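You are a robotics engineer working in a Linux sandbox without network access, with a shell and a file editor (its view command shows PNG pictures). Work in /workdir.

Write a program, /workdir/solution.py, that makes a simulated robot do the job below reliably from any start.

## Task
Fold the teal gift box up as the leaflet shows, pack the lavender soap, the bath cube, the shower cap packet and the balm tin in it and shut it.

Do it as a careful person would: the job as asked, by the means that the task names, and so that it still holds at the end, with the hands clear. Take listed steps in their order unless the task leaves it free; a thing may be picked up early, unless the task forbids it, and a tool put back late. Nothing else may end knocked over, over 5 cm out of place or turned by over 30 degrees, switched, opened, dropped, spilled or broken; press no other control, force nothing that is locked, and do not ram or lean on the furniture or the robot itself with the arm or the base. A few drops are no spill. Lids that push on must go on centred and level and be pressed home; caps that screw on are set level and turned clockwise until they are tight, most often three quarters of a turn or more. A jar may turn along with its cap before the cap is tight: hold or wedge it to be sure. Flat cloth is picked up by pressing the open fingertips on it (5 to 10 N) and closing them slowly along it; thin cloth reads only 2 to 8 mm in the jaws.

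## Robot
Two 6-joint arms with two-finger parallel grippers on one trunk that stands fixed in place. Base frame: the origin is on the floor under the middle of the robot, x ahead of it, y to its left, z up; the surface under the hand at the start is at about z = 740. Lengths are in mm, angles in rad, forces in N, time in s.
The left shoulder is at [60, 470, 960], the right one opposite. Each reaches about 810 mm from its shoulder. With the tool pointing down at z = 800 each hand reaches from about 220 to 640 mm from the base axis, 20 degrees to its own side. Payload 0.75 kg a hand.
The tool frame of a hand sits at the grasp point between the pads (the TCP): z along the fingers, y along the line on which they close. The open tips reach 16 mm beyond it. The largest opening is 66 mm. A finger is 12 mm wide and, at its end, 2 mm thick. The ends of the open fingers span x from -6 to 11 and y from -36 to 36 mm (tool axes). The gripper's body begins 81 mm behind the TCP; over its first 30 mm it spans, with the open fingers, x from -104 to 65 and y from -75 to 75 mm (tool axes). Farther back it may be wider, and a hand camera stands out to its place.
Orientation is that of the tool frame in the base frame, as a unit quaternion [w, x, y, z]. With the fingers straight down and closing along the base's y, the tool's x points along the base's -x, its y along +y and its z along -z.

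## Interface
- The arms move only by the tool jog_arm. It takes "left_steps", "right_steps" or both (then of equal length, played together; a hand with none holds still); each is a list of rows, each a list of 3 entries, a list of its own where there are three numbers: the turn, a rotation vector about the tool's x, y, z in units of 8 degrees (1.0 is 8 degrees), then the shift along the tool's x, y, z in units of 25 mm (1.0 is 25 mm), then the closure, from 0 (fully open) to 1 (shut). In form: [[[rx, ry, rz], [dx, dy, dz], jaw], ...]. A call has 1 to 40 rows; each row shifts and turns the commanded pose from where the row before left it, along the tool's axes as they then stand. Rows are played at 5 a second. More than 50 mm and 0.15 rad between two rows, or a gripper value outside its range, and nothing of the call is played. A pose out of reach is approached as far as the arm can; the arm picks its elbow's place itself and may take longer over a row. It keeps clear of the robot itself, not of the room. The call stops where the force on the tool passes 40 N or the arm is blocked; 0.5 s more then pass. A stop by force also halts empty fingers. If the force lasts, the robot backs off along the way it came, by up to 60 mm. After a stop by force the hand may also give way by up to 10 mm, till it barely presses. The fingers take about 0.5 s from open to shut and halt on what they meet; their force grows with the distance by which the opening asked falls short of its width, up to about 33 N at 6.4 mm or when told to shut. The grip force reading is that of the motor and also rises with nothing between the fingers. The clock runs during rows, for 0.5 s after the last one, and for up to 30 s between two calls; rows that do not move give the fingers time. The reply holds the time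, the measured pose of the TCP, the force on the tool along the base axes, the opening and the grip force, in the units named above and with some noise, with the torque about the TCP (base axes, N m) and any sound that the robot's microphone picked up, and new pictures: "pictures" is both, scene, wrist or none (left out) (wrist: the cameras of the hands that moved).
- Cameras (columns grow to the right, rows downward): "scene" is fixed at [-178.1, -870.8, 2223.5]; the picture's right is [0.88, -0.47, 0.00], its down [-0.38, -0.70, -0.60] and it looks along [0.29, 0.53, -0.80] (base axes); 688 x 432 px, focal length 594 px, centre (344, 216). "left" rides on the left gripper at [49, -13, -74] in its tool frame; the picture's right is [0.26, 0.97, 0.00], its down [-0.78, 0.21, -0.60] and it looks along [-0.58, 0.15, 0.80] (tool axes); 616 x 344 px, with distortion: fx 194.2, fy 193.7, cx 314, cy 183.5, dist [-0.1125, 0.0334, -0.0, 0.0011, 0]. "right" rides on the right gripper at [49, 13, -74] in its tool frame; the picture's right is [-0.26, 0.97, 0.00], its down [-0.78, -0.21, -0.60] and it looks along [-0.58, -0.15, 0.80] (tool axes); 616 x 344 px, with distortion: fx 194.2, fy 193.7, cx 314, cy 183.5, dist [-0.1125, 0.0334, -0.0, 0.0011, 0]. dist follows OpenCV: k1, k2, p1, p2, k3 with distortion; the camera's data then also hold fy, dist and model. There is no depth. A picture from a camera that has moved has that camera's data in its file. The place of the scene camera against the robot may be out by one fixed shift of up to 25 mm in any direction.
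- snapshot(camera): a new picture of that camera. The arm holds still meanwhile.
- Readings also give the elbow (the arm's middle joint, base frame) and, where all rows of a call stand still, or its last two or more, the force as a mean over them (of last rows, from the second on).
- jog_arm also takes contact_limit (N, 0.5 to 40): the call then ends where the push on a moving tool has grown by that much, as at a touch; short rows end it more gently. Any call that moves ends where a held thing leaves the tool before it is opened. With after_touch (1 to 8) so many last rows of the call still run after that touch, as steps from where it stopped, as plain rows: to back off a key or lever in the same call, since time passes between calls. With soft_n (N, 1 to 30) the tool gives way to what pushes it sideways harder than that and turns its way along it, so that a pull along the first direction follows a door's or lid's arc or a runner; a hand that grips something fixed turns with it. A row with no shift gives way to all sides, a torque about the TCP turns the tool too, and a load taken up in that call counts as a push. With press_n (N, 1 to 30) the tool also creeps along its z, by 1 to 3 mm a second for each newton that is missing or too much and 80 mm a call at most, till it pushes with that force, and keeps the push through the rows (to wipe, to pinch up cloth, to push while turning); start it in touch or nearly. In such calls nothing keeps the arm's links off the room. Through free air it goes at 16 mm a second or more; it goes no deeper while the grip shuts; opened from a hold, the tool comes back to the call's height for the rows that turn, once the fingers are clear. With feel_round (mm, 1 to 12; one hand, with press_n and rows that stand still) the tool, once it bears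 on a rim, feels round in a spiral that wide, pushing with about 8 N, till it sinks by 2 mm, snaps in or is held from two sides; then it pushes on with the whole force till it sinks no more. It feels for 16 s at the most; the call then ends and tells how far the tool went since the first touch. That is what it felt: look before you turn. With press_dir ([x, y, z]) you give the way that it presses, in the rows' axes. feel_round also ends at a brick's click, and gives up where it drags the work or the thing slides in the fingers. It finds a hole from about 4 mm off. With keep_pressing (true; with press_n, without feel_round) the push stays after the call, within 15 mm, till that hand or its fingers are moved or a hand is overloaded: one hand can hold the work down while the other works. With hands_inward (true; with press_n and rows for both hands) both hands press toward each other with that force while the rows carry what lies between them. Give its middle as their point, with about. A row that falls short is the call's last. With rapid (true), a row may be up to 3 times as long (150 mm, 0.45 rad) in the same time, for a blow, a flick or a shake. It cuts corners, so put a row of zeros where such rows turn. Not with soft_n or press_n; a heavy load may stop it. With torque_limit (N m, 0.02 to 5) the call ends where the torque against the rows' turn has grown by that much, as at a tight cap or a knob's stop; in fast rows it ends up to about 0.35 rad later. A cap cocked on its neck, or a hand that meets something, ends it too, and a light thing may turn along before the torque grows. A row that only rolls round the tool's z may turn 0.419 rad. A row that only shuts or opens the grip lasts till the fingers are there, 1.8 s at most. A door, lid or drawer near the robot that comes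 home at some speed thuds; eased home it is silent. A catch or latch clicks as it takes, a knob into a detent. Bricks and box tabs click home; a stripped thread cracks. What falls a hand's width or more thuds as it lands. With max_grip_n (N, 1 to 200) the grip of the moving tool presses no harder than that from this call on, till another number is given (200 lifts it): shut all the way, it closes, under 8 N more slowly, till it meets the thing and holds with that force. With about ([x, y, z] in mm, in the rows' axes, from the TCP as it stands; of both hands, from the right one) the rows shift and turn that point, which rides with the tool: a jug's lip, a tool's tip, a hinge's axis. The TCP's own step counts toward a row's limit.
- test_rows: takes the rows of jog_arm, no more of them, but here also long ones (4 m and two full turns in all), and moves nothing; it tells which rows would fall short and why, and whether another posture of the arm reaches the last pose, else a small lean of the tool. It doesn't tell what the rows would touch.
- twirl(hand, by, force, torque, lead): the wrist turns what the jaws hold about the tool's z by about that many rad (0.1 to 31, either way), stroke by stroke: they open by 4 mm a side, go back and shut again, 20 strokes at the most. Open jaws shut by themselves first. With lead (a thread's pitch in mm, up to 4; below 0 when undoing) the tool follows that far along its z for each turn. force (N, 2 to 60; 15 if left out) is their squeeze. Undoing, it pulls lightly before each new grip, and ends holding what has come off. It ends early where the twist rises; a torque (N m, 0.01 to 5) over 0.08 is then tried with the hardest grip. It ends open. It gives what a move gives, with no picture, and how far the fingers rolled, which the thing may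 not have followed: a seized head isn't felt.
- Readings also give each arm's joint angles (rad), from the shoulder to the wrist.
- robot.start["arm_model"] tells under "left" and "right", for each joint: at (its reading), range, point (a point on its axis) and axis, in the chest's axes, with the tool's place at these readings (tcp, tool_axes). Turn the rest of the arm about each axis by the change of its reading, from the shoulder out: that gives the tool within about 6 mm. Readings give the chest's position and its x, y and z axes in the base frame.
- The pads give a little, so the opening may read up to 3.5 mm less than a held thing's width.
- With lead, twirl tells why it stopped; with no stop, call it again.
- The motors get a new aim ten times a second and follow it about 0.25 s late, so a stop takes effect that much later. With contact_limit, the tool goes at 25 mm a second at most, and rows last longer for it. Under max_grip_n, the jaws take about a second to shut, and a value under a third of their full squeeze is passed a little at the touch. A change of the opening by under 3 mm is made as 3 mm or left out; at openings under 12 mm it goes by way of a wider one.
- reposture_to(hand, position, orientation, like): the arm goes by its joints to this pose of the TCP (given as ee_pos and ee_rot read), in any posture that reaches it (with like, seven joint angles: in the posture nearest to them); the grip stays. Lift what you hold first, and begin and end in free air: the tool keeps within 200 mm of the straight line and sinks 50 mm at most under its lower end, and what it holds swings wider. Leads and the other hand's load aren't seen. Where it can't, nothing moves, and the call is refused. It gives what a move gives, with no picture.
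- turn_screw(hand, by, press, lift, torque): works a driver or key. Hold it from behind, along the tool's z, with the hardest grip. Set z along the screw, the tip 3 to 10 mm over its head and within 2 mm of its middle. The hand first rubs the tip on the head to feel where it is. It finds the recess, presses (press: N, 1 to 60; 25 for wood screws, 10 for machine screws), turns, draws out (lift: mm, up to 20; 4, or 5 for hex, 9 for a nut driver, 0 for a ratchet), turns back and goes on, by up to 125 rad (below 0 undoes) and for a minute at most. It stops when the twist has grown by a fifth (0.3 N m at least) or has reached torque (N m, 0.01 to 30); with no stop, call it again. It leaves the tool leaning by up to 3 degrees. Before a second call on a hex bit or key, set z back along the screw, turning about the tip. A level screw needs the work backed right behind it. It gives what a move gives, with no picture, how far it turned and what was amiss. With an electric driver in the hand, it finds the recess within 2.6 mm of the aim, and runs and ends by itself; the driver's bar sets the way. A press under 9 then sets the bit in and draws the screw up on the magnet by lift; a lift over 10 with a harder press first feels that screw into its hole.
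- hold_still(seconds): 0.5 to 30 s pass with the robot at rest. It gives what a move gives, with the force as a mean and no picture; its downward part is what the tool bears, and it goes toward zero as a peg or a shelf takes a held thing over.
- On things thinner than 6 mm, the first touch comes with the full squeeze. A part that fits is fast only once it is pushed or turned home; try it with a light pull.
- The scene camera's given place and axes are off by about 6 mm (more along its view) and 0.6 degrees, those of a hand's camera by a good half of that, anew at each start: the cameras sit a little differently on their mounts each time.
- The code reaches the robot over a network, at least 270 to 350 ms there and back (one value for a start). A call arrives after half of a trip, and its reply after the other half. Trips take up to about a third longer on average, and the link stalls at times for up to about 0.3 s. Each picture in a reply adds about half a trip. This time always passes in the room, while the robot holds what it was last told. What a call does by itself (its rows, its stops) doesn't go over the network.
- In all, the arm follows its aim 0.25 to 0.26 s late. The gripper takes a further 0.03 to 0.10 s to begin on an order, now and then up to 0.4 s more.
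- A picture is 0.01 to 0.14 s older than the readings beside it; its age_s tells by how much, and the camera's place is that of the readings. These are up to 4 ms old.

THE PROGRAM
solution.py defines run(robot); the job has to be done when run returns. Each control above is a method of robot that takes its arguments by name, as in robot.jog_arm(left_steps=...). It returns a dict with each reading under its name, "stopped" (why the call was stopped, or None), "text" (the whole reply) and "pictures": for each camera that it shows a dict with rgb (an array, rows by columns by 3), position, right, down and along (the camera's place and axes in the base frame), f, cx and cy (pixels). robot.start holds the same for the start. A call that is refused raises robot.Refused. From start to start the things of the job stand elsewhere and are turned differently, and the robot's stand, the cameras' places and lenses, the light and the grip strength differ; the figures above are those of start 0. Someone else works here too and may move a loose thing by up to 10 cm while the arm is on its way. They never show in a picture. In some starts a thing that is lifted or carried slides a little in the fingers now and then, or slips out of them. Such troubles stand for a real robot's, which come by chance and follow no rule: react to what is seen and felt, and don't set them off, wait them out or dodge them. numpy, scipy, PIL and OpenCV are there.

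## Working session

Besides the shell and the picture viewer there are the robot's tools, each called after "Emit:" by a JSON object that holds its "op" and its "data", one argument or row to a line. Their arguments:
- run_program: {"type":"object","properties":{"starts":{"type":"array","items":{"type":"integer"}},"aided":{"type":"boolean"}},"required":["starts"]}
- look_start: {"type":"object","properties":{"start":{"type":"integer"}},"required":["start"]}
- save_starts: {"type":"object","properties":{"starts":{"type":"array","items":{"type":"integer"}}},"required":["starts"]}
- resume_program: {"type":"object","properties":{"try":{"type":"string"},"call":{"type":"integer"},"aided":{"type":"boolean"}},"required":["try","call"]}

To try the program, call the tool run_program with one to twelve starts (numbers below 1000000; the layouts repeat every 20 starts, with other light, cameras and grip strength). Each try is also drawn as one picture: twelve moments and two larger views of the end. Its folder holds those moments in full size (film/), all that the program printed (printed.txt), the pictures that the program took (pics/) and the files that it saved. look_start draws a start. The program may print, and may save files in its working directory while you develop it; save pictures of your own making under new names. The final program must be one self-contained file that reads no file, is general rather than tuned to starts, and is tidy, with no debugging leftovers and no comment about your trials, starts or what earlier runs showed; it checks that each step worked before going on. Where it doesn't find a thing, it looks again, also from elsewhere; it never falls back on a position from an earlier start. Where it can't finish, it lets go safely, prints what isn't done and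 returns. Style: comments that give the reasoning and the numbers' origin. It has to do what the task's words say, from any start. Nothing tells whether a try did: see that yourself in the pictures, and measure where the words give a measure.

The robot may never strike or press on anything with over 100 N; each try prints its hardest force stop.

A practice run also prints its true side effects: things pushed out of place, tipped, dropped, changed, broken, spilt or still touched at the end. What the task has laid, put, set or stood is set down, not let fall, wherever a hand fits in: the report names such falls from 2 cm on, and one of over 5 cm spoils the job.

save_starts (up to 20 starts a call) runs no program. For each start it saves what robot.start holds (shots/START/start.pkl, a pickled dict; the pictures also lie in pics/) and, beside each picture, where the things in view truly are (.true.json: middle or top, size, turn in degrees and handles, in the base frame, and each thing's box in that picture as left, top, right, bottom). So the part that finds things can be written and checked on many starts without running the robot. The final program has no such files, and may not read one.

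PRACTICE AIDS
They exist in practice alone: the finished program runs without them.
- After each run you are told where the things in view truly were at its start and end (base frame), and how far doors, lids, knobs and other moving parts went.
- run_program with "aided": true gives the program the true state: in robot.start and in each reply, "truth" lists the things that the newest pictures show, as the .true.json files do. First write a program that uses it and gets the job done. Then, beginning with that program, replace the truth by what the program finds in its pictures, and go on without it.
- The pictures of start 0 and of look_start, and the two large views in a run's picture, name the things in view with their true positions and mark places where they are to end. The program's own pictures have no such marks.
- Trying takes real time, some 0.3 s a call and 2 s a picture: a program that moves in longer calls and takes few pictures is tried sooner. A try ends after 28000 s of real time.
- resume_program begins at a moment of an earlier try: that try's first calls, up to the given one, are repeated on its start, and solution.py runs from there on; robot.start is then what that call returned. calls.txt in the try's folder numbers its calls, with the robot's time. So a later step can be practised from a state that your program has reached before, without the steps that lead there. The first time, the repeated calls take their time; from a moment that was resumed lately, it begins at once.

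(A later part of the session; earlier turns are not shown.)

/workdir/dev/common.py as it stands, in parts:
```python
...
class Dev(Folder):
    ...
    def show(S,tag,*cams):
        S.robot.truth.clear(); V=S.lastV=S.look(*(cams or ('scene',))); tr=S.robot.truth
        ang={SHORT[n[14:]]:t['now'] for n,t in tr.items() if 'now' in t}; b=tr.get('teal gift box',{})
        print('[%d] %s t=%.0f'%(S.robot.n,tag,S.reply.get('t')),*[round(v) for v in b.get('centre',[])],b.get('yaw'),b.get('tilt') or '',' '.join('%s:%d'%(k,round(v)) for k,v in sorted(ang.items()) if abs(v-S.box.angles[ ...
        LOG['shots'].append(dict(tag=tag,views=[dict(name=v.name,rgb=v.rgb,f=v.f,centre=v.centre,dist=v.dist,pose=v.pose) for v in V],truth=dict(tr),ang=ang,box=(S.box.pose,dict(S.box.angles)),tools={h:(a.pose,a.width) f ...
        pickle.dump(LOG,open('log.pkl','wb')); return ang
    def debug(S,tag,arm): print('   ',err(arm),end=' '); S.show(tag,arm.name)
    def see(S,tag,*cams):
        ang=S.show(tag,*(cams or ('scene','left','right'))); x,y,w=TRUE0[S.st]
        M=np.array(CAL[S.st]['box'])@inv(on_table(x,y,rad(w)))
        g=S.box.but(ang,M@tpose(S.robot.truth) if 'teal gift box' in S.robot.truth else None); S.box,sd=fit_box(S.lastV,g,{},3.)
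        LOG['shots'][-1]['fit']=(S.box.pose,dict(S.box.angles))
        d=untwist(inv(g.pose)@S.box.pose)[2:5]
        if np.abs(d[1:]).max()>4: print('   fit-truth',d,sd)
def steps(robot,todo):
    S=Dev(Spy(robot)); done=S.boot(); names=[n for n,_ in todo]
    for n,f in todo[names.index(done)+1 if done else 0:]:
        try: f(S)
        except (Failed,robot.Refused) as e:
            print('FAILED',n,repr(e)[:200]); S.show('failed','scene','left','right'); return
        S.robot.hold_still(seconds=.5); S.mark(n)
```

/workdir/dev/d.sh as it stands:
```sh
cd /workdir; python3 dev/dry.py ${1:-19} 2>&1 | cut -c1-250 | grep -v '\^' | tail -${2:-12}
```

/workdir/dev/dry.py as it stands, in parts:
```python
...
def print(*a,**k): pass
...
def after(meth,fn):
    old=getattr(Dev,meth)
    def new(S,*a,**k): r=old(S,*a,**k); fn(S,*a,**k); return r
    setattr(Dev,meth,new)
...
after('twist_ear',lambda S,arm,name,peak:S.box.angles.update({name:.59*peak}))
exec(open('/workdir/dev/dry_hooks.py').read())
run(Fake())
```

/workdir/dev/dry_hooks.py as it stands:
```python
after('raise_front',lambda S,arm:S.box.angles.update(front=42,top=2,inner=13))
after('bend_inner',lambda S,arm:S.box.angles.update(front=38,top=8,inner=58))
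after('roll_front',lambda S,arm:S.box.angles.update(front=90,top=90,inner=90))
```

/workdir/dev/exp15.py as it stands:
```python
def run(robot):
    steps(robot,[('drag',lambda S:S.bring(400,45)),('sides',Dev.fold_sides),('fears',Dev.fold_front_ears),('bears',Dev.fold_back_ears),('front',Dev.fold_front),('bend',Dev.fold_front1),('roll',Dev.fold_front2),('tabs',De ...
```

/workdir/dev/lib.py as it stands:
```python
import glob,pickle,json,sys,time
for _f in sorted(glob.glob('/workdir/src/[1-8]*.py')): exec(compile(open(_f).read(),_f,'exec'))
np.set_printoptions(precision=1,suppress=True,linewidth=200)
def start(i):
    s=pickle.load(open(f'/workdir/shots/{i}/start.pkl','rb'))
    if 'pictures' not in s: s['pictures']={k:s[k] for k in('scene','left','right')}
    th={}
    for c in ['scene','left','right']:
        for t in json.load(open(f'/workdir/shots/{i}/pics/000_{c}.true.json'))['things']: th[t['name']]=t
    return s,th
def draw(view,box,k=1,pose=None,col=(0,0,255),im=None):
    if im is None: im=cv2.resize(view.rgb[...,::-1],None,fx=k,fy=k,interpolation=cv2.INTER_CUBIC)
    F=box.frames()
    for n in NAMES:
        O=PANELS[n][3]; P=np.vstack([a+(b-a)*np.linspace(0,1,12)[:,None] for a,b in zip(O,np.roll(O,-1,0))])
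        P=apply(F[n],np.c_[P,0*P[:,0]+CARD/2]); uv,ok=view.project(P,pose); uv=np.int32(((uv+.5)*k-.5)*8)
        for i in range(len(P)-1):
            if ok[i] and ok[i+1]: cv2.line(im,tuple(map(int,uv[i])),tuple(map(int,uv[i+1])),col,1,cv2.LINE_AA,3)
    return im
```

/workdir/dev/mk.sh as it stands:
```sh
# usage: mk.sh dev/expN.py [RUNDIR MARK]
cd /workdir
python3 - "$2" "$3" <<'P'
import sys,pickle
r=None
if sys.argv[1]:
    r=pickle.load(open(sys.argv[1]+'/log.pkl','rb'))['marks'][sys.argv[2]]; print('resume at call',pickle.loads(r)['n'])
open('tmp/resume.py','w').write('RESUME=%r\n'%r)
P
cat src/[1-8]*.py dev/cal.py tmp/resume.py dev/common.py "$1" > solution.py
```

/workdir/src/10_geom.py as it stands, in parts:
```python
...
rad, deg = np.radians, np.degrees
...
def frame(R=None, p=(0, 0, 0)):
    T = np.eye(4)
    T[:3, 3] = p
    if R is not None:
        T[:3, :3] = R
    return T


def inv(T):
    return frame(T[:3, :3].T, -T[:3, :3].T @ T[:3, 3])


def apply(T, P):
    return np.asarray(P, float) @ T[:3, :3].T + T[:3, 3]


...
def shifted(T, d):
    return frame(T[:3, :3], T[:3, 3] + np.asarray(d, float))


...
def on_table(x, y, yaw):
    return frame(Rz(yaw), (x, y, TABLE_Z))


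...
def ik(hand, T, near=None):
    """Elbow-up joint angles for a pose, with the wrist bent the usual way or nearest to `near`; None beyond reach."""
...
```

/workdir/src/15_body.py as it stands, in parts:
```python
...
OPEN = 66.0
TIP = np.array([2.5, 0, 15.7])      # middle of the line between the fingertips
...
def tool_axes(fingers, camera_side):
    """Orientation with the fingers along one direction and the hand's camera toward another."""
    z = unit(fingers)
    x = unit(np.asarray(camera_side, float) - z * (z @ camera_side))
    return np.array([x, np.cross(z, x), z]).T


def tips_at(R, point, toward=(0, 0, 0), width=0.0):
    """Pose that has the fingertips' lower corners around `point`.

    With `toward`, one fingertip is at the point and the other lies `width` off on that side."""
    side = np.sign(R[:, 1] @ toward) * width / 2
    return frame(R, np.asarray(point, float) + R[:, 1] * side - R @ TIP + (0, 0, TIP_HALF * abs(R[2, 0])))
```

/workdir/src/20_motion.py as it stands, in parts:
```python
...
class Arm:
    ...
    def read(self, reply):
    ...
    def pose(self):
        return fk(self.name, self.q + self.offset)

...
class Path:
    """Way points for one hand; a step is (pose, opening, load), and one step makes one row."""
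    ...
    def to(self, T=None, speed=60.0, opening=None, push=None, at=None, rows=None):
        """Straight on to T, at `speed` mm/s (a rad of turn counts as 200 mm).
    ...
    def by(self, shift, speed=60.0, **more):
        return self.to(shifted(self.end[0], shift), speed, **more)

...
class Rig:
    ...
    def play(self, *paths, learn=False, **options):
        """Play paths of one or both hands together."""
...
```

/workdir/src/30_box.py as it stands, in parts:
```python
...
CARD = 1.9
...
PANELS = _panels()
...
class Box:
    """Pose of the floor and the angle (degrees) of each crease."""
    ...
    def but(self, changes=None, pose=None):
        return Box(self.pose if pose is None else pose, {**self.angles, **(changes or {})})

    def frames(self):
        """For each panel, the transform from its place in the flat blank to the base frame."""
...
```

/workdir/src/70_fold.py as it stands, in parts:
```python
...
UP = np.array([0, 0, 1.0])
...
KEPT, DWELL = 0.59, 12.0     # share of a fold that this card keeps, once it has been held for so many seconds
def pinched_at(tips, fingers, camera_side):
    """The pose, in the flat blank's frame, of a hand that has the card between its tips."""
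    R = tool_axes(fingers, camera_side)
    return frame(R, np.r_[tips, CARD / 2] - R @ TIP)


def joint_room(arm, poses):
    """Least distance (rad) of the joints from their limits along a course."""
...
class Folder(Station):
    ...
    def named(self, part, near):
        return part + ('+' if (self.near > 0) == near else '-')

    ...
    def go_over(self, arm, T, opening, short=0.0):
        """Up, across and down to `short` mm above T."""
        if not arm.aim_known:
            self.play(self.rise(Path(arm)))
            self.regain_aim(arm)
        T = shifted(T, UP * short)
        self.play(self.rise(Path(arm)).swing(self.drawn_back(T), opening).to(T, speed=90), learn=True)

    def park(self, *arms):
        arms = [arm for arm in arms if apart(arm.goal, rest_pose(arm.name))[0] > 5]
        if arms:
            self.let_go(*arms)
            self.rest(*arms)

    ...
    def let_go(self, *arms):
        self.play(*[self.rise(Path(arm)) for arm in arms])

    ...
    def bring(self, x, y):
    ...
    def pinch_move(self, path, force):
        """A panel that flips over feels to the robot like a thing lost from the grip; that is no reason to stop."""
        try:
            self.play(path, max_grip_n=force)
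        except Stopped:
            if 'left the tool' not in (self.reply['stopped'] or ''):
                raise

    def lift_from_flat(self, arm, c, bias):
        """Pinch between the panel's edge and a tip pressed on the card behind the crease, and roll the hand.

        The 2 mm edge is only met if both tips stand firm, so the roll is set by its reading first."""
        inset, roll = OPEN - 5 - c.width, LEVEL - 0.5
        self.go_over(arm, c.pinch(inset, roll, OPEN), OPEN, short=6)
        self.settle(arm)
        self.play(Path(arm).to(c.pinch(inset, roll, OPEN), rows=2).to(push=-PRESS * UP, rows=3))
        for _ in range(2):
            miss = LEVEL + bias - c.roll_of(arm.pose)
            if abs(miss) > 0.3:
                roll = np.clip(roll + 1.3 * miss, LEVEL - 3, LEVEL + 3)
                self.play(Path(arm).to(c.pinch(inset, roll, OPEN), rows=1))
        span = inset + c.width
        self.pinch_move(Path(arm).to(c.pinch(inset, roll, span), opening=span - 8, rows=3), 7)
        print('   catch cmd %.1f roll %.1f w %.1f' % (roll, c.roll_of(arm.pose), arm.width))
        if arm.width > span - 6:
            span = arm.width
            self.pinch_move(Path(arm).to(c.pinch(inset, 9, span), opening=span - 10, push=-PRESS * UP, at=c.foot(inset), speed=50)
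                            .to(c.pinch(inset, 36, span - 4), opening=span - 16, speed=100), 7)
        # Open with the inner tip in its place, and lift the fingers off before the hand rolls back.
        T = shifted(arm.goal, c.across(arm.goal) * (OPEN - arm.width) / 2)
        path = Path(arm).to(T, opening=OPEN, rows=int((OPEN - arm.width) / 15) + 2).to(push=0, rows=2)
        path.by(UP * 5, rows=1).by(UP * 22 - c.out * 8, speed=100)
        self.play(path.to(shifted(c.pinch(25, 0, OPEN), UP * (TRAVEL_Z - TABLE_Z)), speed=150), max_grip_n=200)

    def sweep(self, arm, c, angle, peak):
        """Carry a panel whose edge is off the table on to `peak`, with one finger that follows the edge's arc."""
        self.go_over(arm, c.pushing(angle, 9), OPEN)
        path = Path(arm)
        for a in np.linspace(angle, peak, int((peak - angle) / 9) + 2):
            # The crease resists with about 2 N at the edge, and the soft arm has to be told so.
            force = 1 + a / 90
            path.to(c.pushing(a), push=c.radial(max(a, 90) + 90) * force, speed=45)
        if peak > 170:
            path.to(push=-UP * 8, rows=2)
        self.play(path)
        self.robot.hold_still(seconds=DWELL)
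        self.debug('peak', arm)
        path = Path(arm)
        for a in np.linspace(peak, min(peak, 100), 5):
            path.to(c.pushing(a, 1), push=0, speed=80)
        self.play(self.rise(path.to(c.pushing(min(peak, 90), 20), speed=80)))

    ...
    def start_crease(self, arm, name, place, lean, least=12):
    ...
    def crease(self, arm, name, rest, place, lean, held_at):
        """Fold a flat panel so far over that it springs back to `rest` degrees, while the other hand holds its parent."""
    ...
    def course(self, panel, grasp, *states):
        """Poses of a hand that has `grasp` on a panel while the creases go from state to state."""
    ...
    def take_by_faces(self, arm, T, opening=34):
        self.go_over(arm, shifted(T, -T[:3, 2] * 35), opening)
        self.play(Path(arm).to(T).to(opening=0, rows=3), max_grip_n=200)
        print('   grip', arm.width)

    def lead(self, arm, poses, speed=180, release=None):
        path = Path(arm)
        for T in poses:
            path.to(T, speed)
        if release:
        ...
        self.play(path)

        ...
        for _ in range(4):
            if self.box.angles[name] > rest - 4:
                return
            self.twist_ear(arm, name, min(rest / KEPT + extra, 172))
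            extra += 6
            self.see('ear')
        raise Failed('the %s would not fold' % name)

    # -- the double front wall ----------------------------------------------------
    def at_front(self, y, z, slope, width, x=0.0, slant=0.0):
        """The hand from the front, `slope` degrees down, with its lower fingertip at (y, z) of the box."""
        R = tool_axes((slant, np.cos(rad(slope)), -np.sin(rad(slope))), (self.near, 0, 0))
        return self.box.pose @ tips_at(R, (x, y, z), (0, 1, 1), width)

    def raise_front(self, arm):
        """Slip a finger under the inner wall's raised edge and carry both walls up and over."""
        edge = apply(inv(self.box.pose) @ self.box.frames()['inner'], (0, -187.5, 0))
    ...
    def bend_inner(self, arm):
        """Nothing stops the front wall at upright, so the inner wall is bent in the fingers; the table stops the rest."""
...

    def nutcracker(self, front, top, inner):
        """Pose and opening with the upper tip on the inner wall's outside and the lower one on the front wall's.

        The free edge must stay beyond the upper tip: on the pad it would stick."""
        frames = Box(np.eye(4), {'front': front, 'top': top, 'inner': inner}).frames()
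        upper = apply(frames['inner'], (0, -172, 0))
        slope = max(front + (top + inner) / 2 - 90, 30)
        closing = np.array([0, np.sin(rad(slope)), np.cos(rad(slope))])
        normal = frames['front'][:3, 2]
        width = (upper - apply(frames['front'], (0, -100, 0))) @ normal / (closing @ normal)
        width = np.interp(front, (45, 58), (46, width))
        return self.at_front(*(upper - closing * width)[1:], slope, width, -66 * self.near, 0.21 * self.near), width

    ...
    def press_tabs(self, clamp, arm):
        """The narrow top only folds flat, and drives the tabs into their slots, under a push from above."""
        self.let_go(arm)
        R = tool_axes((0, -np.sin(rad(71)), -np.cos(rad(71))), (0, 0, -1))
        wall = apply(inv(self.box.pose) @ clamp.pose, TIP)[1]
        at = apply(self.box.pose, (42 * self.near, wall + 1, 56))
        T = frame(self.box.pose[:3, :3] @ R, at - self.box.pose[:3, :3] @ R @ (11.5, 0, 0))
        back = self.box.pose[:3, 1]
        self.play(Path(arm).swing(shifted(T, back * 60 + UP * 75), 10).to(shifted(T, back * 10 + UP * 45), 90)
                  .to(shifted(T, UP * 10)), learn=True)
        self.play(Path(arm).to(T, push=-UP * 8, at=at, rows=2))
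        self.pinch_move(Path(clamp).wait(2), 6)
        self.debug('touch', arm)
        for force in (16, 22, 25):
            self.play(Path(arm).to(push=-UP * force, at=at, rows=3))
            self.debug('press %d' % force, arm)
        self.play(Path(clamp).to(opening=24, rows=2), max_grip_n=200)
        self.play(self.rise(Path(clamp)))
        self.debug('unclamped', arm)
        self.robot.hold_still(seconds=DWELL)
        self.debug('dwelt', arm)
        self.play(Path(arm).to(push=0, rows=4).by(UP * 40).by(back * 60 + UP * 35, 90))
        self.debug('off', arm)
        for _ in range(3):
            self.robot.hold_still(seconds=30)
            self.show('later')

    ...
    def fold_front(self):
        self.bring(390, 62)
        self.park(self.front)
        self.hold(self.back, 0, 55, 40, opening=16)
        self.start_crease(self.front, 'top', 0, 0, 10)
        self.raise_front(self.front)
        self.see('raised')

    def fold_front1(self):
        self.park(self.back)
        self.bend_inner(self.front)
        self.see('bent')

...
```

```bash
cd /workdir; python3 - <<'E'
s=open('src/70_fold.py').read()
s=s.replace("R = tool_axes((0, -np.sin(rad(71)), -np.cos(rad(71))), (0, 0, -1))","R = tool_axes((0, -np.sin(rad(78)), -np.cos(rad(78))), (0.14 * self.near, 0, -1))")
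s=s.replace("(42 * self.near, wall + 1, 56))","(42 * self.near, wall + 1, 55.5))")
s=s.replace("for force in (16, 22, 25):","for force in (16, 22):")
s=s.replace("for _ in range(3):\n            self.robot.hold_still(seconds=30)","for _ in range(2):\n            self.robot.hold_still(seconds=30)")
open('src/70_fold.py','w').write(s)
E
sh dev/mk.sh dev/exp15.py; sh dev/d.sh 19 1; sh dev/mk.sh dev/exp15.py runs/033_start19 roll
```

```text
tabs plat 90  | table 10 press_tabs:1136 | leaf 39  | reach 50  | joint 137 press_tabs:1140 | q4 501  | card 3 press_tabs:1136 side+ | hands 17 press_tabs:1134
resume at call 222
```

Emit:
{"op": "resume_program", "data": {
  "try": "runs/033_start19",
  "call": 222,
  "aided": true
}}

```text
start 19: the program ran to its end; ended at 741 s after 26 calls; force stops 0; side effects: none; picture: runs/038_start19/film.png
truly, at the start (base frame, mm): teal gift box middle [440.0, 63.0, 741.0], turned -177.0 degrees; lavender soap middle [318.0, 325.0, 751.0], turned -116.0 degrees; teal gift box inside top [440.0, 62.0, 742.0], turned -177.0 degrees; bath cube middle [569.0, -326.0, 752.0], turned -103.0 degrees; shower cap packet middle [528.0, -432.0, 749.0], turned -101.0 degrees; balm tin middle [582.0, 297.0, 750.0], turned -24.0 degrees; teal gift box right lid wing middle [340.0, -155.0, 741.0], turned to 0.0 degrees (shut 90.0, open 0.0); teal gift box wall top middle [432.0, 197.0, 741.0], turned to -0.0 degrees (shut 90.0, open 0.0); teal gift box right front ear middle [312.0, 162.0, 741.0], turned to -0.0 degrees (shut 90.0, open 0.0); teal gift box front wall middle [434.0, 168.0, 741.0], turned to -0.0 degrees (shut 90.0, open 0.0); teal gift box inner wall middle [430.0, 224.0, 741.0], turned to -0.0 degrees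 (shut 90.0, open 0.0); teal gift box lid middle [452.0, -145.0, 741.0], turned to 0.0 degrees (shut 90.0, open 0.0); teal gift box lid flap middle [458.0, -242.0, 741.0], turned to 0.0 degrees (shut 90.0, open 0.0); teal gift box right back ear middle [325.0, -49.0, 741.0], turned to 0.0 degrees (shut 90.0, open 0.0); teal gift box right side middle [318.0, 56.0, 741.0], turned to 0.0 degrees (shut 90.0, open 0.0); teal gift box back wall middle [446.0, -43.0, 741.0], turned to -0.0 degrees (shut 90.0, open 0.0)
truly, at the end (base frame, mm): teal gift box middle [392.0, 36.0, 741.0], turned -179.0 degrees; lavender soap middle [318.0, 325.0, 751.0], turned -116.0 degrees; teal gift box inside top [392.0, 35.0, 742.0], turned -179.0 degrees; bath cube middle [569.0, -326.0, 752.0], turned -103.0 degrees; balm tin middle [582.0, 297.0, 750.0], turned -24.0 degrees; teal gift box wall top middle [391.0, 114.0, 793.0], turned to 86.9 degrees (shut 90.0, open 0.0); teal gift box inner wall middle [391.0, 111.0, 768.0], turned to 92.3 degrees (shut 90.0, open 0.0); teal gift box front wall middle [391.0, 116.0, 767.0], turned to 89.5 degrees (shut 90.0, open 0.0); teal gift box left side middle [487.0, 38.0, 767.0], turned to 91.2 degrees (shut 90.0, open 0.0); teal gift box right side middle [296.0, 36.0, 767.0], turned to 91.2 degrees (shut 90.0, open 0.0); teal gift box right back ear middle [325.0, -40.0, 766.0], turned to 93.6 degrees (shut 90.0, open 0.0); teal gift box left back ear middle [460.0, -40.0, 767.0], turned to 90.9 degrees (shut 90.0, open 0.0); teal gift box back wall middle [393.0, -69.0, 741.0], turned to -0.5 degrees (shut 90.0, open 0.0); teal gift box lid middle [394.0, -171.0, 741.0], turned to 0.4 degrees (shut 90.0, open 0.0); teal gift box right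 lid wing middle [281.0, -176.0, 741.0], turned to 0.2 degrees (shut 90.0, open 0.0); teal gift box left lid wing middle [507.0, -174.0, 741.0], turned to 0.6 degrees (shut 90.0, open 0.0)
truly, parts that move: teal gift box right lid wing turns from 90 (shut) to 0 (open) degrees: 0 at the start, 0 to 0.3 on the way, 0.2 at the end; teal gift box wall top turns from 90 (shut) to 0 (open) degrees: -0 at the start, -0 to 88.2 on the way, 86.9 at the end; teal gift box right front ear turns from 90 (shut) to 0 (open) degrees: -0 at the start, -0 to 90 on the way, 89.6 at the end; teal gift box front wall turns from 90 (shut) to 0 (open) degrees: -0 at the start, -0 to 90.6 on the way, 89.5 at the end; teal gift box inner wall turns from 90 (shut) to 0 (open) degrees: -0 at the start, -0 to 129.9 on the way, 92.3 at the end; teal gift box lid turns from 90 (shut) to 0 (open) degrees: 0 at the start, -1.1 to 0.4 on the way, 0.4 at the end; teal gift box lid flap turns from 90 (shut) to 0 (open) degrees: 0 at the start, 0 to 0 on the way, 0 at the end; teal gift box right back ear turns from 90 (shut) to 0 (open) degrees: 0 at the start, 0 to 93.7 on the way, 93.6 at the end
   KEY 1 taken 
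   KEY 223 right joints allow a turn about the tool's z of [4.712, -1.396]
    r err [-2.  -1.7  2.1] F [ 3.  2. 10.] w 10 [227] touch t=647 392 33 744 -179.0 2 back:-2 ear_f+:90 ear_f-:90 front:90 inner:124 side+:91 side-:91 top:56
    r err [-2.4 -1.7  1. ] F [ 4.  3. 19.] w 10 [229] press 16 t=650 392 33 743 -179.0 2 back:-2 ear_f+:90 ear_f-:90 front:90 inner:111 side+:91 side-:91 top:70
   KEY 230 heard click, click
   SOUND 230 heard: click, click
    r err [-3.4 -2.8 -0.5] F [ 2.  3. 26.] w 10 [231] press 22 t=652 392 33 742 -179.0 1 ear_f+:90 front:90 inner:92 side+:91 side-:91 top:88
    r err [-3.5 -2.9 -0.5] F [ 3.  4. 26.] w 10 [234] unclamped t=657 392 33 742 -179.0 1 ear_f+:90 front:90 inner:92 side+:91 side-:91 top:88
   KEY 235 left_mean force [3.42, -2.47, -0.4]
   KEY 235 right_mean force [2.66, 2.36, 26.46]
    r err [-3.5 -2.9 -0.5] F [ 3.  4. 26.] w 10 [236] dwelt t=657 391 33 742 -179.0  ear_f+:90 front:90 inner:92 side+:91 side-:91 top:88
    r err [-1.   0.1  1. ] F [-0.  1. -1.] w 10 [238] off t=675 392 36 741 -179.0  front:90 inner:92 side+:91 side-:91 top:87
[240] later t=675 392 36 741 -179.0  front:90 inner:92 side+:91 side-:91 top:87
[242] later t=675 392 36 741 -179.0  front:90 inner:92 side+:91 side-:91 top:87
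[245] rolled t=675 392 36 741 -179.0  front:90 inner:92 side+:91 side-:91 top:87
== mark tabs call 246
```

```bash
cd /workdir
python3 - <<'E'
s=open('src/70_fold.py').read()
a=s.index("    # -- the double front wall"); b=s.index("    def nutcracker")
s=s[:a]+'''    def twist_wing(self, arm, name, peak):
        """From the flap's end, and slanting, so that the thick of the inner finger stays off the lid."""
        s = 1 if name[-1] == '+' else -1
        grasps = [pinched_at((s * 125, 248), (-s * 0.4, -1, 0), (flip, 0, 0)) for flip in (1, -1)]
        grasp = max(grasps, key=lambda g: joint_room(arm, self.course(name, g, {}, {name: peak})))
        there = self.course(name, grasp, {}, {name: peak})
        self.take_by_faces(arm, there[0])
        self.lead(arm, there)
        self.robot.hold_still(seconds=DWELL)
        self.debug('twisted', arm)
        self.lead(arm, self.course(name, grasp, {name: peak}, {name: KEPT * peak}), release=24)

    def bend(self, arm, name, tips, peak, rest):
        """Take a wall or flap by its faces from the free edge and bend it in the fingers."""
        grasp = pinched_at((0, tips), (-0.3 * self.near, -np.sign(tips), 0), (self.near, 0, 0))
        there = self.course(name, grasp, {}, peak)
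        self.take_by_faces(arm, there[0], 44)
        self.lead(arm, there, 120)
        self.robot.hold_still(seconds=DWELL)
        self.debug('bent', arm)
        self.lead(arm, self.course(name, grasp, peak, rest), 120, release=34)

    def squeeze_flap(self, arm):
        """One finger lies behind the lid; the other carries the flap over with its tip and presses it flat."""
        lid = self.box.frames()['lid']
        R = tool_axes((0, -1, 0), (self.near, 0, 0))

        def at(angle, gap=0.0):
            width = 30 * np.sin(rad(angle)) + 4
            return lid @ frame(R, np.array([0, 284.6 + 30 * np.cos(rad(angle)) + gap, width / 2 - 2]) - R @ TIP), width

        angle = self.box.angles['flap']
        T, width = at(angle, 25)
        self.go_over(arm, T, width)
        path = Path(arm)
        for a in np.linspace(angle, 150, 12):
            T, width = at(a)
            path.to(T, opening=width, speed=40)
        self.pinch_move(path, 200)
        self.debug('over', arm)
        self.pinch_move(Path(arm).to(at(180)[0], opening=0, rows=4), 200)
        self.robot.hold_still(seconds=DWELL)
        self.debug('flat', arm)
        path = Path(arm)
        for a in np.linspace(165, 90, 6):
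            T, width = at(a)
            path.to(T, opening=width, speed=40)
        self.play(path.to(at(90, 30)[0]))

    def push_lid(self, arm, back, lid, s=120):
        """Pose with the shut fingers' tips on the lid's outside, `s` from its crease."""
        at = apply(self.box.but({'back': back, 'lid': lid}).frames()['lid'], (0, 131.5 + s, 0))
        slope = rad(np.interp(back + lid, (60, 180), (15, 60)))
        R = self.box.pose[:3, :3] @ tool_axes((0, -np.cos(slope), -np.sin(slope)), (0, 0, -1))
        return tips_at(R, at)

    # -- the end walls ------------------------------------------------------------
    def at_end(self, end, y, z, slope, width, x=0.0, slant=0.0):
        """The hand from the front (end -1) or the back (1), `slope` degrees down, its lower fingertip at (y, z) of the box."""
        R = tool_axes((slant, -end * np.cos(rad(slope)), -np.sin(rad(slope))), (self.near, 0, 0))
        return self.box.pose @ tips_at(R, (x, y, z), (0, -end, 1), width)

    def raise_wall(self, arm, last, peak):
        """Slip a finger under the raised edge of the `last` panel and carry all up to the floor's crease along."""
        end = 1 if last == 'flap' else -1
        _, y, z = apply(inv(self.box.pose) @ self.box.frames()[last], (0, end * np.abs(PANELS[last][3][:, 1]).max(), 0))
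        radius, angle = np.hypot(abs(y) - 79.5, z), deg(np.arctan2(z, abs(y) - 79.5))

        def at(a, r):
            return self.at_end(end, end * (79.5 + r * np.cos(rad(a))), r * np.sin(rad(a)), 40, OPEN)

        self.go_over(arm, self.at_end(end, y + end * 10, max(z - 22, 3), 40, OPEN), OPEN)
        path = Path(arm).to(self.at_end(end, y - end * 13, max(z - 18, 3), 40, OPEN), speed=40)
        for a in np.linspace(angle + 2, peak, 16):
            push = self.box.pose[:3, :3] @ (0, -end * np.sin(rad(a)), np.cos(rad(a))) * 140 / radius
            path.to(at(a, radius - np.interp(a, (angle, 40, 90), (16, 20, 22))), push=push, speed=60)
        self.play(path)
        self.debug('wall up', arm)
        path = Path(arm)
        for a in np.linspace(peak, 35, 6):
            path.to(at(a, radius - 22), push=0, speed=80)
        self.play(path.to(at(35, radius + 25), speed=80))

    def hold_floor(self, arm):
        """In the tray, with the gripper's long rail along it and the wrist clear of the rising lid."""
        T = self.at_end(-1, -5, CARD, 72, 0)
        self.go_over(arm, T, 0, short=6)
        self.play(Path(arm).to(T, rows=2).to(push=-UP * 14, rows=3))

'''+s[b:]
s=s.replace("return self.at_front(*(upper","return self.at_end(-1, *(upper")
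s=s.replace("self.raise_front(self.front)","self.raise_wall(self.front, 'inner', 88)")
s=s.replace("self.bend_inner(self.front)","self.bend(self.front, 'inner', -168, {'front': 20, 'top': 20, 'inner': 105}, {'front': 38, 'top': 8, 'inner': 58})")
s=s.replace("""        self.robot.hold_still(seconds=DWELL)
        self.debug('dwelt', arm)
""","").replace("""        for _ in range(2):
            self.robot.hold_still(seconds=30)
            self.show('later')
""","")
s+='''
    def fold_back(self):
        self.park(self.front, self.back)
        self.hold_floor(self.front)
        self.start_crease(self.back, 'flap', 0, 0, 12)
        self.raise_wall(self.back, 'flap', 102)
        self.see('back up')

    def fold_wings(self):
        for near in (False, True):
            self.twist_wing(self.back, self.named('wing', near), 156)
            self.see('wing')

    def fold_flap(self):
        back = self.box.angles['back']
        self.bend(self.back, 'flap', 308, {'back': 32, 'lid': 0, 'flap': 110}, {'back': back, 'lid': 2, 'flap': 65})
        self.see('flap bent')

    def fold_flap2(self):
        self.squeeze_flap(self.back)
        self.see('flap')

    def shut(self):
        self.park(self.back, self.front)
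        T = self.at_end(-1, -77, 25, 60, 0)
        self.take_by_faces(self.front, self.at_end(-1, -77, 28, 85, 0))
        back, lid = self.box.angles['back'], self.box.angles['lid']
        arm = self.back
        self.go_over(arm, shifted(self.push_lid(arm, back - 10, lid), self.box.pose[:3, 1] * 45), 0)
        path = Path(arm)
        for b in np.linspace(back - 8, 90, 8):
            path.to(self.push_lid(arm, b, lid), 70)
        for a in np.linspace(lid, 25, 4):
            path.to(self.push_lid(arm, 90, a), 70)
        self.play(path)
        self.debug('lid 25', arm)
        self.play(Path(self.front).to(opening=20, rows=2).by(UP * 35).by(-self.box.pose[:3, 1] * 80 + UP * 20, 100))
        for a in (35, 45, 55, 65, 75, 85, 92):
            self.play(Path(arm).to(self.push_lid(arm, 90, a - 5), 50).to(self.push_lid(arm, 90, a), 50))
            self.debug('lid %d' % a, self.front)
        self.play(Path(arm).to(push=-UP * 6, rows=3))
        self.robot.hold_still(seconds=DWELL)
        self.debug('pressed', self.front)
        self.let_go(arm)
        self.robot.hold_still(seconds=20)
        self.see('shut')
'''
open('src/70_fold.py','w').write(s)
open('dev/exp15.py','w').write("""def run(robot):
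    steps(robot,[('drag',lambda S:S.bring(400,45)),('sides',Dev.fold_sides),('fears',Dev.fold_front_ears),('bears',Dev.fold_back_ears),('front',Dev.fold_front),('bend',Dev.fold_front1),('roll',Dev.fold_front2),('tabs',Dev.fold_front3),
     ('back',Dev.fold_back),('wings',Dev.fold_wings),('flap',Dev.fold_flap),('flap2',Dev.fold_flap2),('shut',Dev.shut)])
""")
open('dev/dry_hooks.py','w').write("""after('raise_wall',lambda S,arm,last,p:S.box.angles.update(dict(front=42,top=2,inner=13) if last=='inner' else dict(back=48,lid=3,flap=12)))
after('bend',lambda S,arm,n,t,p,r:S.box.angles.update(r))
after('roll_front',lambda S,arm:S.box.angles.update(front=90,top=90,inner=90))
after('twist_wing',lambda S,arm,name,peak:S.box.angles.update({name:.59*peak}))
after('squeeze_flap',lambda S,arm:S.box.angles.update(flap=104))
""")
E
sh dev/mk.sh dev/exp15.py; sh dev/d.sh 19 7
```

```text
fears plat 55  | table 28  | leaf 42  | reach 32  | joint 288  | q4 520  | card 17 go_over:886 ear_b- | hands 39 
bears plat 43  | table 28  | leaf 57  | reach 24 go_over:886 | joint 244  | q4 494  | card 40  | hands 39 
front plat 88  | table 28  | leaf 116  | reach 95  | joint 332  | q4 492  | card 19 pinch_move:938 ear_f+ | hands 19 pinch_move:938
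bend plat 114  | table 23 lead:1034 | leaf 145  | reach 59  | joint 184  | q4 281  | card 5 lead:1034 side+ | hands 179 
roll plat 129  | table 24 pinch_move:938 | leaf 22 pinch_move:938 | reach 56  | joint 304  | q4 492  | card 17 pinch_move:938 inner | hands 56 
tabs plat 90  | table 10 press_tabs:1190 | leaf 39  | reach 50  | joint 137 press_tabs:1194 | q4 501  | card 3 press_tabs:1190 side+ | hands 17 press_tabs:1188
back plat 100  | table 29  | leaf 68  | reach 50  | joint 362  | q4 655  | card 19 hold_floor:1146 front | hands 42 
```

```bash
cd /workdir; python3 - <<'E'
s=open('dev/common.py').read()
s=s.replace("print('FAILED',n,repr(e)[:200])","globals().get('_p',print)('FAILED',n,repr(e)[:200])")
open('dev/common.py','w').write(s)
E
sh dev/mk.sh dev/exp15.py; sh dev/d.sh 19 1
cat > dev/t20.py <<'E'
exec(open('dev/lib.py').read())
np.set_printoptions(precision=2)
for hand,B,near in (('right',on_table(380,50,np.pi),1),):
 for back in (48,65):
  for near_w in (0,1):
   s=1 if near_w else -1; name='wing'+'-+'[near_w]
   for beta in (0.4,0.1):
    for flip in (1,-1):
     g=pinched_at((s*125,248),(-s*beta,-1,0),(flip,0,0)); q=None; out=[]
     for a in (0,40,80,120,156):
        T=Box(B,{'back':back,name:a}).frames()[name]@g; q=ik(hand,T,q)
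        out.append('none' if q is None else '%.1f %.1f %.1f'%tuple(q[3:])+(' q1' if q[1]>1.2 else ''))
     print(back,name,beta,flip,' | '.join(out))
E
python3 dev/t20.py
```

```text
FAILED wings Failed('the right hand cannot reach [ 253. -149.  899.]')
48 wing- 0.4 1 0.8 1.5 0.1 | 0.6 1.5 -0.4 | 0.4 1.2 -1.0 | 0.3 0.7 -1.6 | 0.6 0.4 -2.5
48 wing- 0.4 -1 0.8 1.5 -3.1 | 0.6 1.5 -3.6 | 0.4 1.2 -4.1 | 0.3 0.7 -4.7 | 0.7 0.4 -5.7
48 wing- 0.1 1 0.8 1.1 -0.1 | 0.7 1.1 -0.6 | 0.7 1.0 -1.3 | 0.8 0.8 -2.0 | 0.9 0.7 -2.8
48 wing- 0.1 -1 0.8 1.1 3.1 | 0.7 1.1 2.5 | 0.7 1.0 1.9 | 0.8 0.8 1.1 | 0.9 0.7 0.3
48 wing+ 0.4 1 3.1 0.2 -1.9 | 3.1 -0.3 -1.2 | 3.4 -0.7 -1.0 | 3.7 -0.9 -0.7 | 3.9 -1.1 -0.4
48 wing+ 0.4 -1 -3.1 0.2 1.1 | -3.2 -0.3 2.0 | -2.9 -0.7 2.2 | -2.6 -1.0 2.5 | -2.4 -1.1 2.8
48 wing+ 0.1 1 1.5 0.4 -0.5 | 1.1 0.4 0.6 | 0.9 0.5 1.5 | 0.9 0.7 2.1 | 1.0 0.7 2.6
48 wing+ 0.1 -1 1.5 0.4 2.6 | 1.1 0.4 3.8 | 0.9 0.5 4.7 | 0.9 0.7 5.3 | 1.0 0.7 5.7
65 wing- 0.4 1 none | none | 0.1 1.7 -0.7 | -0.1 1.2 -1.2 | -0.1 0.7 -1.8
65 wing- 0.4 -1 none | none | 0.1 1.7 2.5 | -0.1 1.2 1.9 | -0.1 0.7 1.4
65 wing- 0.1 1 0.4 1.3 0.4 | 0.4 1.3 -0.2 | 0.3 1.2 -0.8 | 0.3 1.1 -1.5 | 0.3 0.9 -2.2
65 wing- 0.1 -1 0.4 1.3 -2.7 | 0.4 1.3 -3.3 | 0.3 1.2 -4.0 | 0.3 1.1 -4.6 | 0.3 0.9 -5.3
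65 wing+ 0.4 1 -0.5 0.4 1.7 | -0.3 0.8 2.1 | -0.0 1.1 2.5 | 0.2 1.3 2.9 | 0.5 1.3 3.3
65 wing+ 0.4 -1 -0.5 0.4 -1.4 | -0.3 0.8 -1.0 | -0.0 1.1 -0.6 | 0.2 1.3 -0.2 | 0.5 1.3 0.1
65 wing+ 0.1 1 0.3 0.6 0.8 | 0.2 0.7 1.6 | 0.2 0.8 2.2 | 0.3 0.9 2.8 | 0.4 0.9 3.3
65 wing+ 0.1 -1 0.3 0.6 -2.3 | 0.2 0.7 -1.5 | 0.2 0.8 -0.9 | 0.3 0.9 -0.3 | 0.4 0.9 0.2
```

```bash
cd /workdir; python3 - <<'E'
s=open('src/70_fold.py').read()
a=s.index("    def twist_wing"); b=s.index("    def push_lid")
s=s[:a]+'''    def bend(self, arm, name, tips, fingers, peak, rest):
        """Take a panel by its faces and bend its crease by turning the hand."""
        grasp = pinched_at(tips, fingers, (self.near, 0, 0))
        there = self.course(name, grasp, {}, peak)
        self.take_by_faces(arm, there[0], 44)
        self.lead(arm, there, 120)
        self.robot.hold_still(seconds=DWELL)
        self.debug('bent', arm)
        self.lead(arm, self.course(name, grasp, peak, rest), 120, release=34)

    def squeeze(self, arm, name, place, slant, lead):
        """One finger lies behind the lid; the other carries a half-folded wing or flap over and presses it flat.

        The finger touches `lead` mm ahead of its tip's middle, 27 mm up the panel."""
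        _, point, axis, _ = PANELS[name]
        hinge, out = point * (1 - np.abs(axis)) + np.abs(axis) * place, np.cross(UP, axis)
        lid, R = self.box.frames()['lid'], tool_axes((slant, -1, 0), (self.near, 0, 0))

        def at(angle, gap=0.0):
            high, slack = 27 * np.sin(rad(angle)) + 1, np.interp(angle, (90, 150), (9, 2))
            tips = hinge + out * (27 * np.cos(rad(angle)) + lead + gap) + UP * (high - slack) / 2
            return lid @ frame(R, tips - R @ TIP), high + slack

        angle = self.box.angles[name]
        T, width = at(angle, 20)
        self.go_over(arm, shifted(T, -T[:3, 2] * 40), width)
        path = Path(arm).to(T)
        for a in np.linspace(angle, 150, 12):
            T, width = at(a)
            path.to(T, opening=width, speed=40)
        self.pinch_move(path, 200)
        self.debug('over', arm)
        self.pinch_move(Path(arm).to(at(180)[0], opening=0, rows=4), 200)
        self.robot.hold_still(seconds=DWELL)
        self.debug('flat', arm)
        path = Path(arm)
        for a in np.linspace(160, 90, 6):
            T, width = at(a)
            path.to(T, opening=width, speed=40)
        self.play(path.to(at(90, 12)[0]).by(-T[:3, 2] * 50))

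'''+s[b:]
s=s.replace("self.bend(self.front, 'inner', -168, {","self.bend(self.front, 'inner', (0, -168), (-0.3 * self.near, 1, 0), {")
a=s.index("    def fold_wings"); b=s.index("    def shut")
s=s[:a]+'''    def fold_wings(self):
        for s in (-self.near, self.near):
            name = 'wing' + ('+' if s > 0 else '-')
            self.bend(self.back, name, (s * 124, 245), (-s * 0.1, -1, 0), {name: 112}, {name: 66})
            self.see('wing bent')
            self.squeeze(self.back, name, 245, -s * 0.1, 10)
            self.see('wing')

    def fold_flap(self):
        back = self.box.angles['back']
        self.bend(self.back, 'flap', (0, 308), (-0.3 * self.near, -1, 0), {'back': 32, 'lid': 0, 'flap': 110}, {'back': back, 'lid': 2, 'flap': 65})
        self.see('flap bent')

    def fold_flap2(self):
        self.squeeze(self.back, 'flap', 0, 0, 1)
        self.see('flap')

'''+s[b:]
open('src/70_fold.py','w').write(s)
open('dev/dry_hooks.py','w').write("""after('raise_wall',lambda S,arm,last,p:S.box.angles.update(dict(front=42,top=2,inner=13) if last=='inner' else dict(back=48,lid=3,flap=12)))
after('bend',lambda S,arm,n,t,f,p,r:S.box.angles.update(r))
after('roll_front',lambda S,arm:S.box.angles.update(front=90,top=90,inner=90))
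after('squeeze',lambda S,arm,n,*a:S.box.angles.update({n:104}))
""")
E
sh dev/mk.sh dev/exp15.py; sh dev/d.sh 19 5
```

```text
back plat 100  | table 29  | leaf 68  | reach 50  | joint 362  | q4 655  | card 19 hold_floor:1138 front | hands 42 
wings plat 60  | table 148  | leaf 16 pinch_move:938 | reach 66  | joint 463  | q4 327  | card 6 lead:1034 flap | hands 131 
flap plat 99  | table 113  | leaf 199  | reach 70  | joint 388  | q4 477  | card -11 lead:1034 wing+ | hands 57 
flap2 plat 170  | table 157  | leaf 166  | reach 71  | joint 591  | q4 724  | card 41  | hands 122 
shut plat 103  | table 65  | leaf 124  | reach 33  | joint 219  | q4 623  | card -10 shut:1271 flap | hands 1 shut:1275
```

```bash
cd /workdir; python3 - <<'E'
s=open('src/70_fold.py').read()
s=s.replace("self.bend(self.back, 'flap', (0, 308), (-0.3","self.bend(self.back, 'flap', (-25 * self.near, 308), (-0.3")
s=s.replace("""        T = self.at_end(-1, -77, 25, 60, 0)
        self.take_by_faces(self.front, self.at_end(-1, -77, 28, 85, 0))
""","""        self.go_over(self.front, self.at_end(-1, -95, 25, 42, 0), 0)
        self.play(Path(self.front).to(self.at_end(-1, -82, 25, 42, 0)))
""")
s=s.replace("""        self.play(Path(self.front).to(opening=20, rows=2).by(UP * 35).by(-self.box.pose[:3, 1] * 80 + UP * 20, 100))
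""","")
open('src/70_fold.py','w').write(s)
E
sh dev/mk.sh dev/exp15.py; sh dev/d.sh 19 3;  sh dev/mk.sh dev/exp15.py runs/038_start19 tabs
```

```text
flap plat 99  | table 113  | leaf 174  | reach 57  | joint 339  | q4 477  | card 13 lead:1034 wing+ | hands 57 
flap2 plat 170  | table 157  | leaf 166  | reach 59  | joint 576  | q4 724  | card 41  | hands 119 
shut plat 103  | table 30  | leaf 116  | reach 33  | joint 219  | q4 623  | card -10 shut:1271 flap | hands 41 
resume at call 246
```

Emit:
{"op": "resume_program", "data": {
  "try": "runs/038_start19",
  "call": 246,
  "aided": true
}}

```text
start 19: the program ran to its end; ended at 881 s after 48 calls; force stops 1, the hardest at 40 N; side effects: guest box is still touched; guest box lid is still touched; guest box flap is still touched; guest box right dust is still touched; picture: runs/039_start19/film.png
truly, at the start (base frame, mm): teal gift box middle [440.0, 63.0, 741.0], turned -177.0 degrees; lavender soap middle [318.0, 325.0, 751.0], turned -116.0 degrees; teal gift box inside top [440.0, 62.0, 742.0], turned -177.0 degrees; bath cube middle [569.0, -326.0, 752.0], turned -103.0 degrees; shower cap packet middle [528.0, -432.0, 749.0], turned -101.0 degrees; balm tin middle [582.0, 297.0, 750.0], turned -24.0 degrees; teal gift box right lid wing middle [340.0, -155.0, 741.0], turned to 0.0 degrees (shut 90.0, open 0.0); teal gift box wall top middle [432.0, 197.0, 741.0], turned to -0.0 degrees (shut 90.0, open 0.0); teal gift box right front ear middle [312.0, 162.0, 741.0], turned to -0.0 degrees (shut 90.0, open 0.0); teal gift box front wall middle [434.0, 168.0, 741.0], turned to -0.0 degrees (shut 90.0, open 0.0); teal gift box inner wall middle [430.0, 224.0, 741.0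], turned to -0.0 degrees (shut 90.0, open 0.0); teal gift box lid middle [452.0, -145.0, 741.0], turned to 0.0 degrees (shut 90.0, open 0.0); teal gift box lid flap middle [458.0, -242.0, 741.0], turned to 0.0 degrees (shut 90.0, open 0.0); teal gift box right back ear middle [325.0, -49.0, 741.0], turned to 0.0 degrees (shut 90.0, open 0.0); teal gift box right side middle [318.0, 56.0, 741.0], turned to 0.0 degrees (shut 90.0, open 0.0); teal gift box back wall middle [446.0, -43.0, 741.0], turned to -0.0 degrees (shut 90.0, open 0.0)
truly, at the end (base frame, mm): teal gift box middle [395.0, 55.0, 747.0], turned 142.0 degrees; lavender soap middle [318.0, 325.0, 751.0], turned -116.0 degrees; teal gift box inside top [395.0, 54.0, 748.0], turned 142.0 degrees; bath cube middle [569.0, -326.0, 752.0], turned -103.0 degrees; shower cap packet middle [528.0, -432.0, 749.0], turned -101.0 degrees; balm tin middle [582.0, 297.0, 750.0], turned -24.0 degrees; teal gift box lid flap middle [228.0, -167.0, 831.0], turned to -14.5 degrees (shut 90.0, open 0.0); teal gift box inner wall middle [443.0, 113.0, 774.0], turned to 92.8 degrees (shut 90.0, open 0.0); teal gift box front wall middle [446.0, 117.0, 773.0], turned to 89.5 degrees (shut 90.0, open 0.0); teal gift box wall top middle [446.0, 114.0, 799.0], turned to 86.4 degrees (shut 90.0, open 0.0); teal gift box left side middle [472.0, -5.0, 767.0], turned to 91.0 degrees (shut 90.0, open 0.0); teal gift box back wall middle [338.0, -20.0, 768.0], turned to 54.5 degrees (shut 90.0, open 0.0); teal gift box right side middle [322.0, 113.0, 779.0], turned to 91.1 degrees (shut 90.0, open 0.0); teal gift box right front ear middle [392.0, 156.0, 777.0], turned to 89.6 degrees (shut 90.0, open 0.0); teal gift box left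 back ear middle [402.0, -48.0, 768.0], turned to 89.9 degrees (shut 90.0, open 0.0); teal gift box right back ear middle [296.0, 36.0, 777.0], turned to 92.1 degrees (shut 90.0, open 0.0)
truly, parts that move: teal gift box right lid wing turns from 90 (shut) to 0 (open) degrees: 0 at the start, 0 to 0.3 on the way, 0.2 at the end; teal gift box wall top turns from 90 (shut) to 0 (open) degrees: -0 at the start, -0 to 88.2 on the way, 86.4 at the end; teal gift box right front ear turns from 90 (shut) to 0 (open) degrees: -0 at the start, -0 to 89.6 on the way, 89.6 at the end; teal gift box front wall turns from 90 (shut) to 0 (open) degrees: -0 at the start, -0 to 90.6 on the way, 89.5 at the end; teal gift box inner wall turns from 90 (shut) to 0 (open) degrees: -0 at the start, -0 to 129.9 on the way, 92.8 at the end; teal gift box lid turns from 90 (shut) to 0 (open) degrees: 0 at the start, -1.6 to 13.8 on the way, -1.5 at the end; teal gift box lid flap turns from 90 (shut) to 0 (open) degrees: 0 at the start, -31 to 23.8 on the way, -14.5 at the end; teal gift box right back ear turns from 90 (shut) to 0 (open) degrees: 0 at the start, 0 to 93.7 on the way, 92.1 at the end
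   KEY 247 left joints allow a turn about the tool's z of [3.665, -2.443]
   KEY 247 right joints allow a turn about the tool's z of [5.411, -0.698]
   catch cmd -1.6 roll -1.5 w 57.7
[259] pinched t=779 391 40 741 -180.0  flap:19
    r err [0.3 1.  0.2] F [3. 3. 1.] w 66 [263] wall up t=798 391 40 741 -179.0  back:90 flap:23 lid:12
[267] back up t=804 391 40 741 -179.0  back:32 ear_f+:90 flap:21
   KEY 268 left_mean force [-0.64, -2.38, 11.64]
   KEY 268 right_mean force [1.58, 0.7, -0.27]
== mark back call 268
   grip 1.0
    r err [ 2.2 -0.2 -0.4] F [ 2.  1. -1.] w 1 [273] bent t=822 391 41 741 -179.0  flap:0 lid:1 wing-:112
[277] wing bent t=841 391 41 741 -179.0  flap:7 wing-:66
    r err [ 6.1 -2.7  3. ] F [ 8. -1.  0.] w 18 [280] over t=852 390 41 741 180.0  ear_f-:90 wing-:121
    r err [ 7.  -4.2  1.8] F [ 6. -2. -1.] w 3 [283] flat t=854 389 41 741 179.0  ear_f-:90 wing-:172
[287] wing t=872 390 41 741 179.0  ear_f-:90 wing-:103
   KEY 289 stops so far 1, the hardest at 40 N
   KEY 289 stopped in row 3 (right hand) the force on the tool passed its limit at 40 N (the readings are from after the 
   STOP 289 stopped in row 3 (right hand): the force on the tool passed its limit at 40 N (the reading
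FAILED wings Stopped('a move was cut short: stopped in row 3 (right hand): the force on the tool passed its limit at 40 N (the readings are from after the stop); the commanded pose is now the measured one')
[292] failed t=880 395 55 747 142.0 4 back:55 ear_b+:92 flap:-14
```

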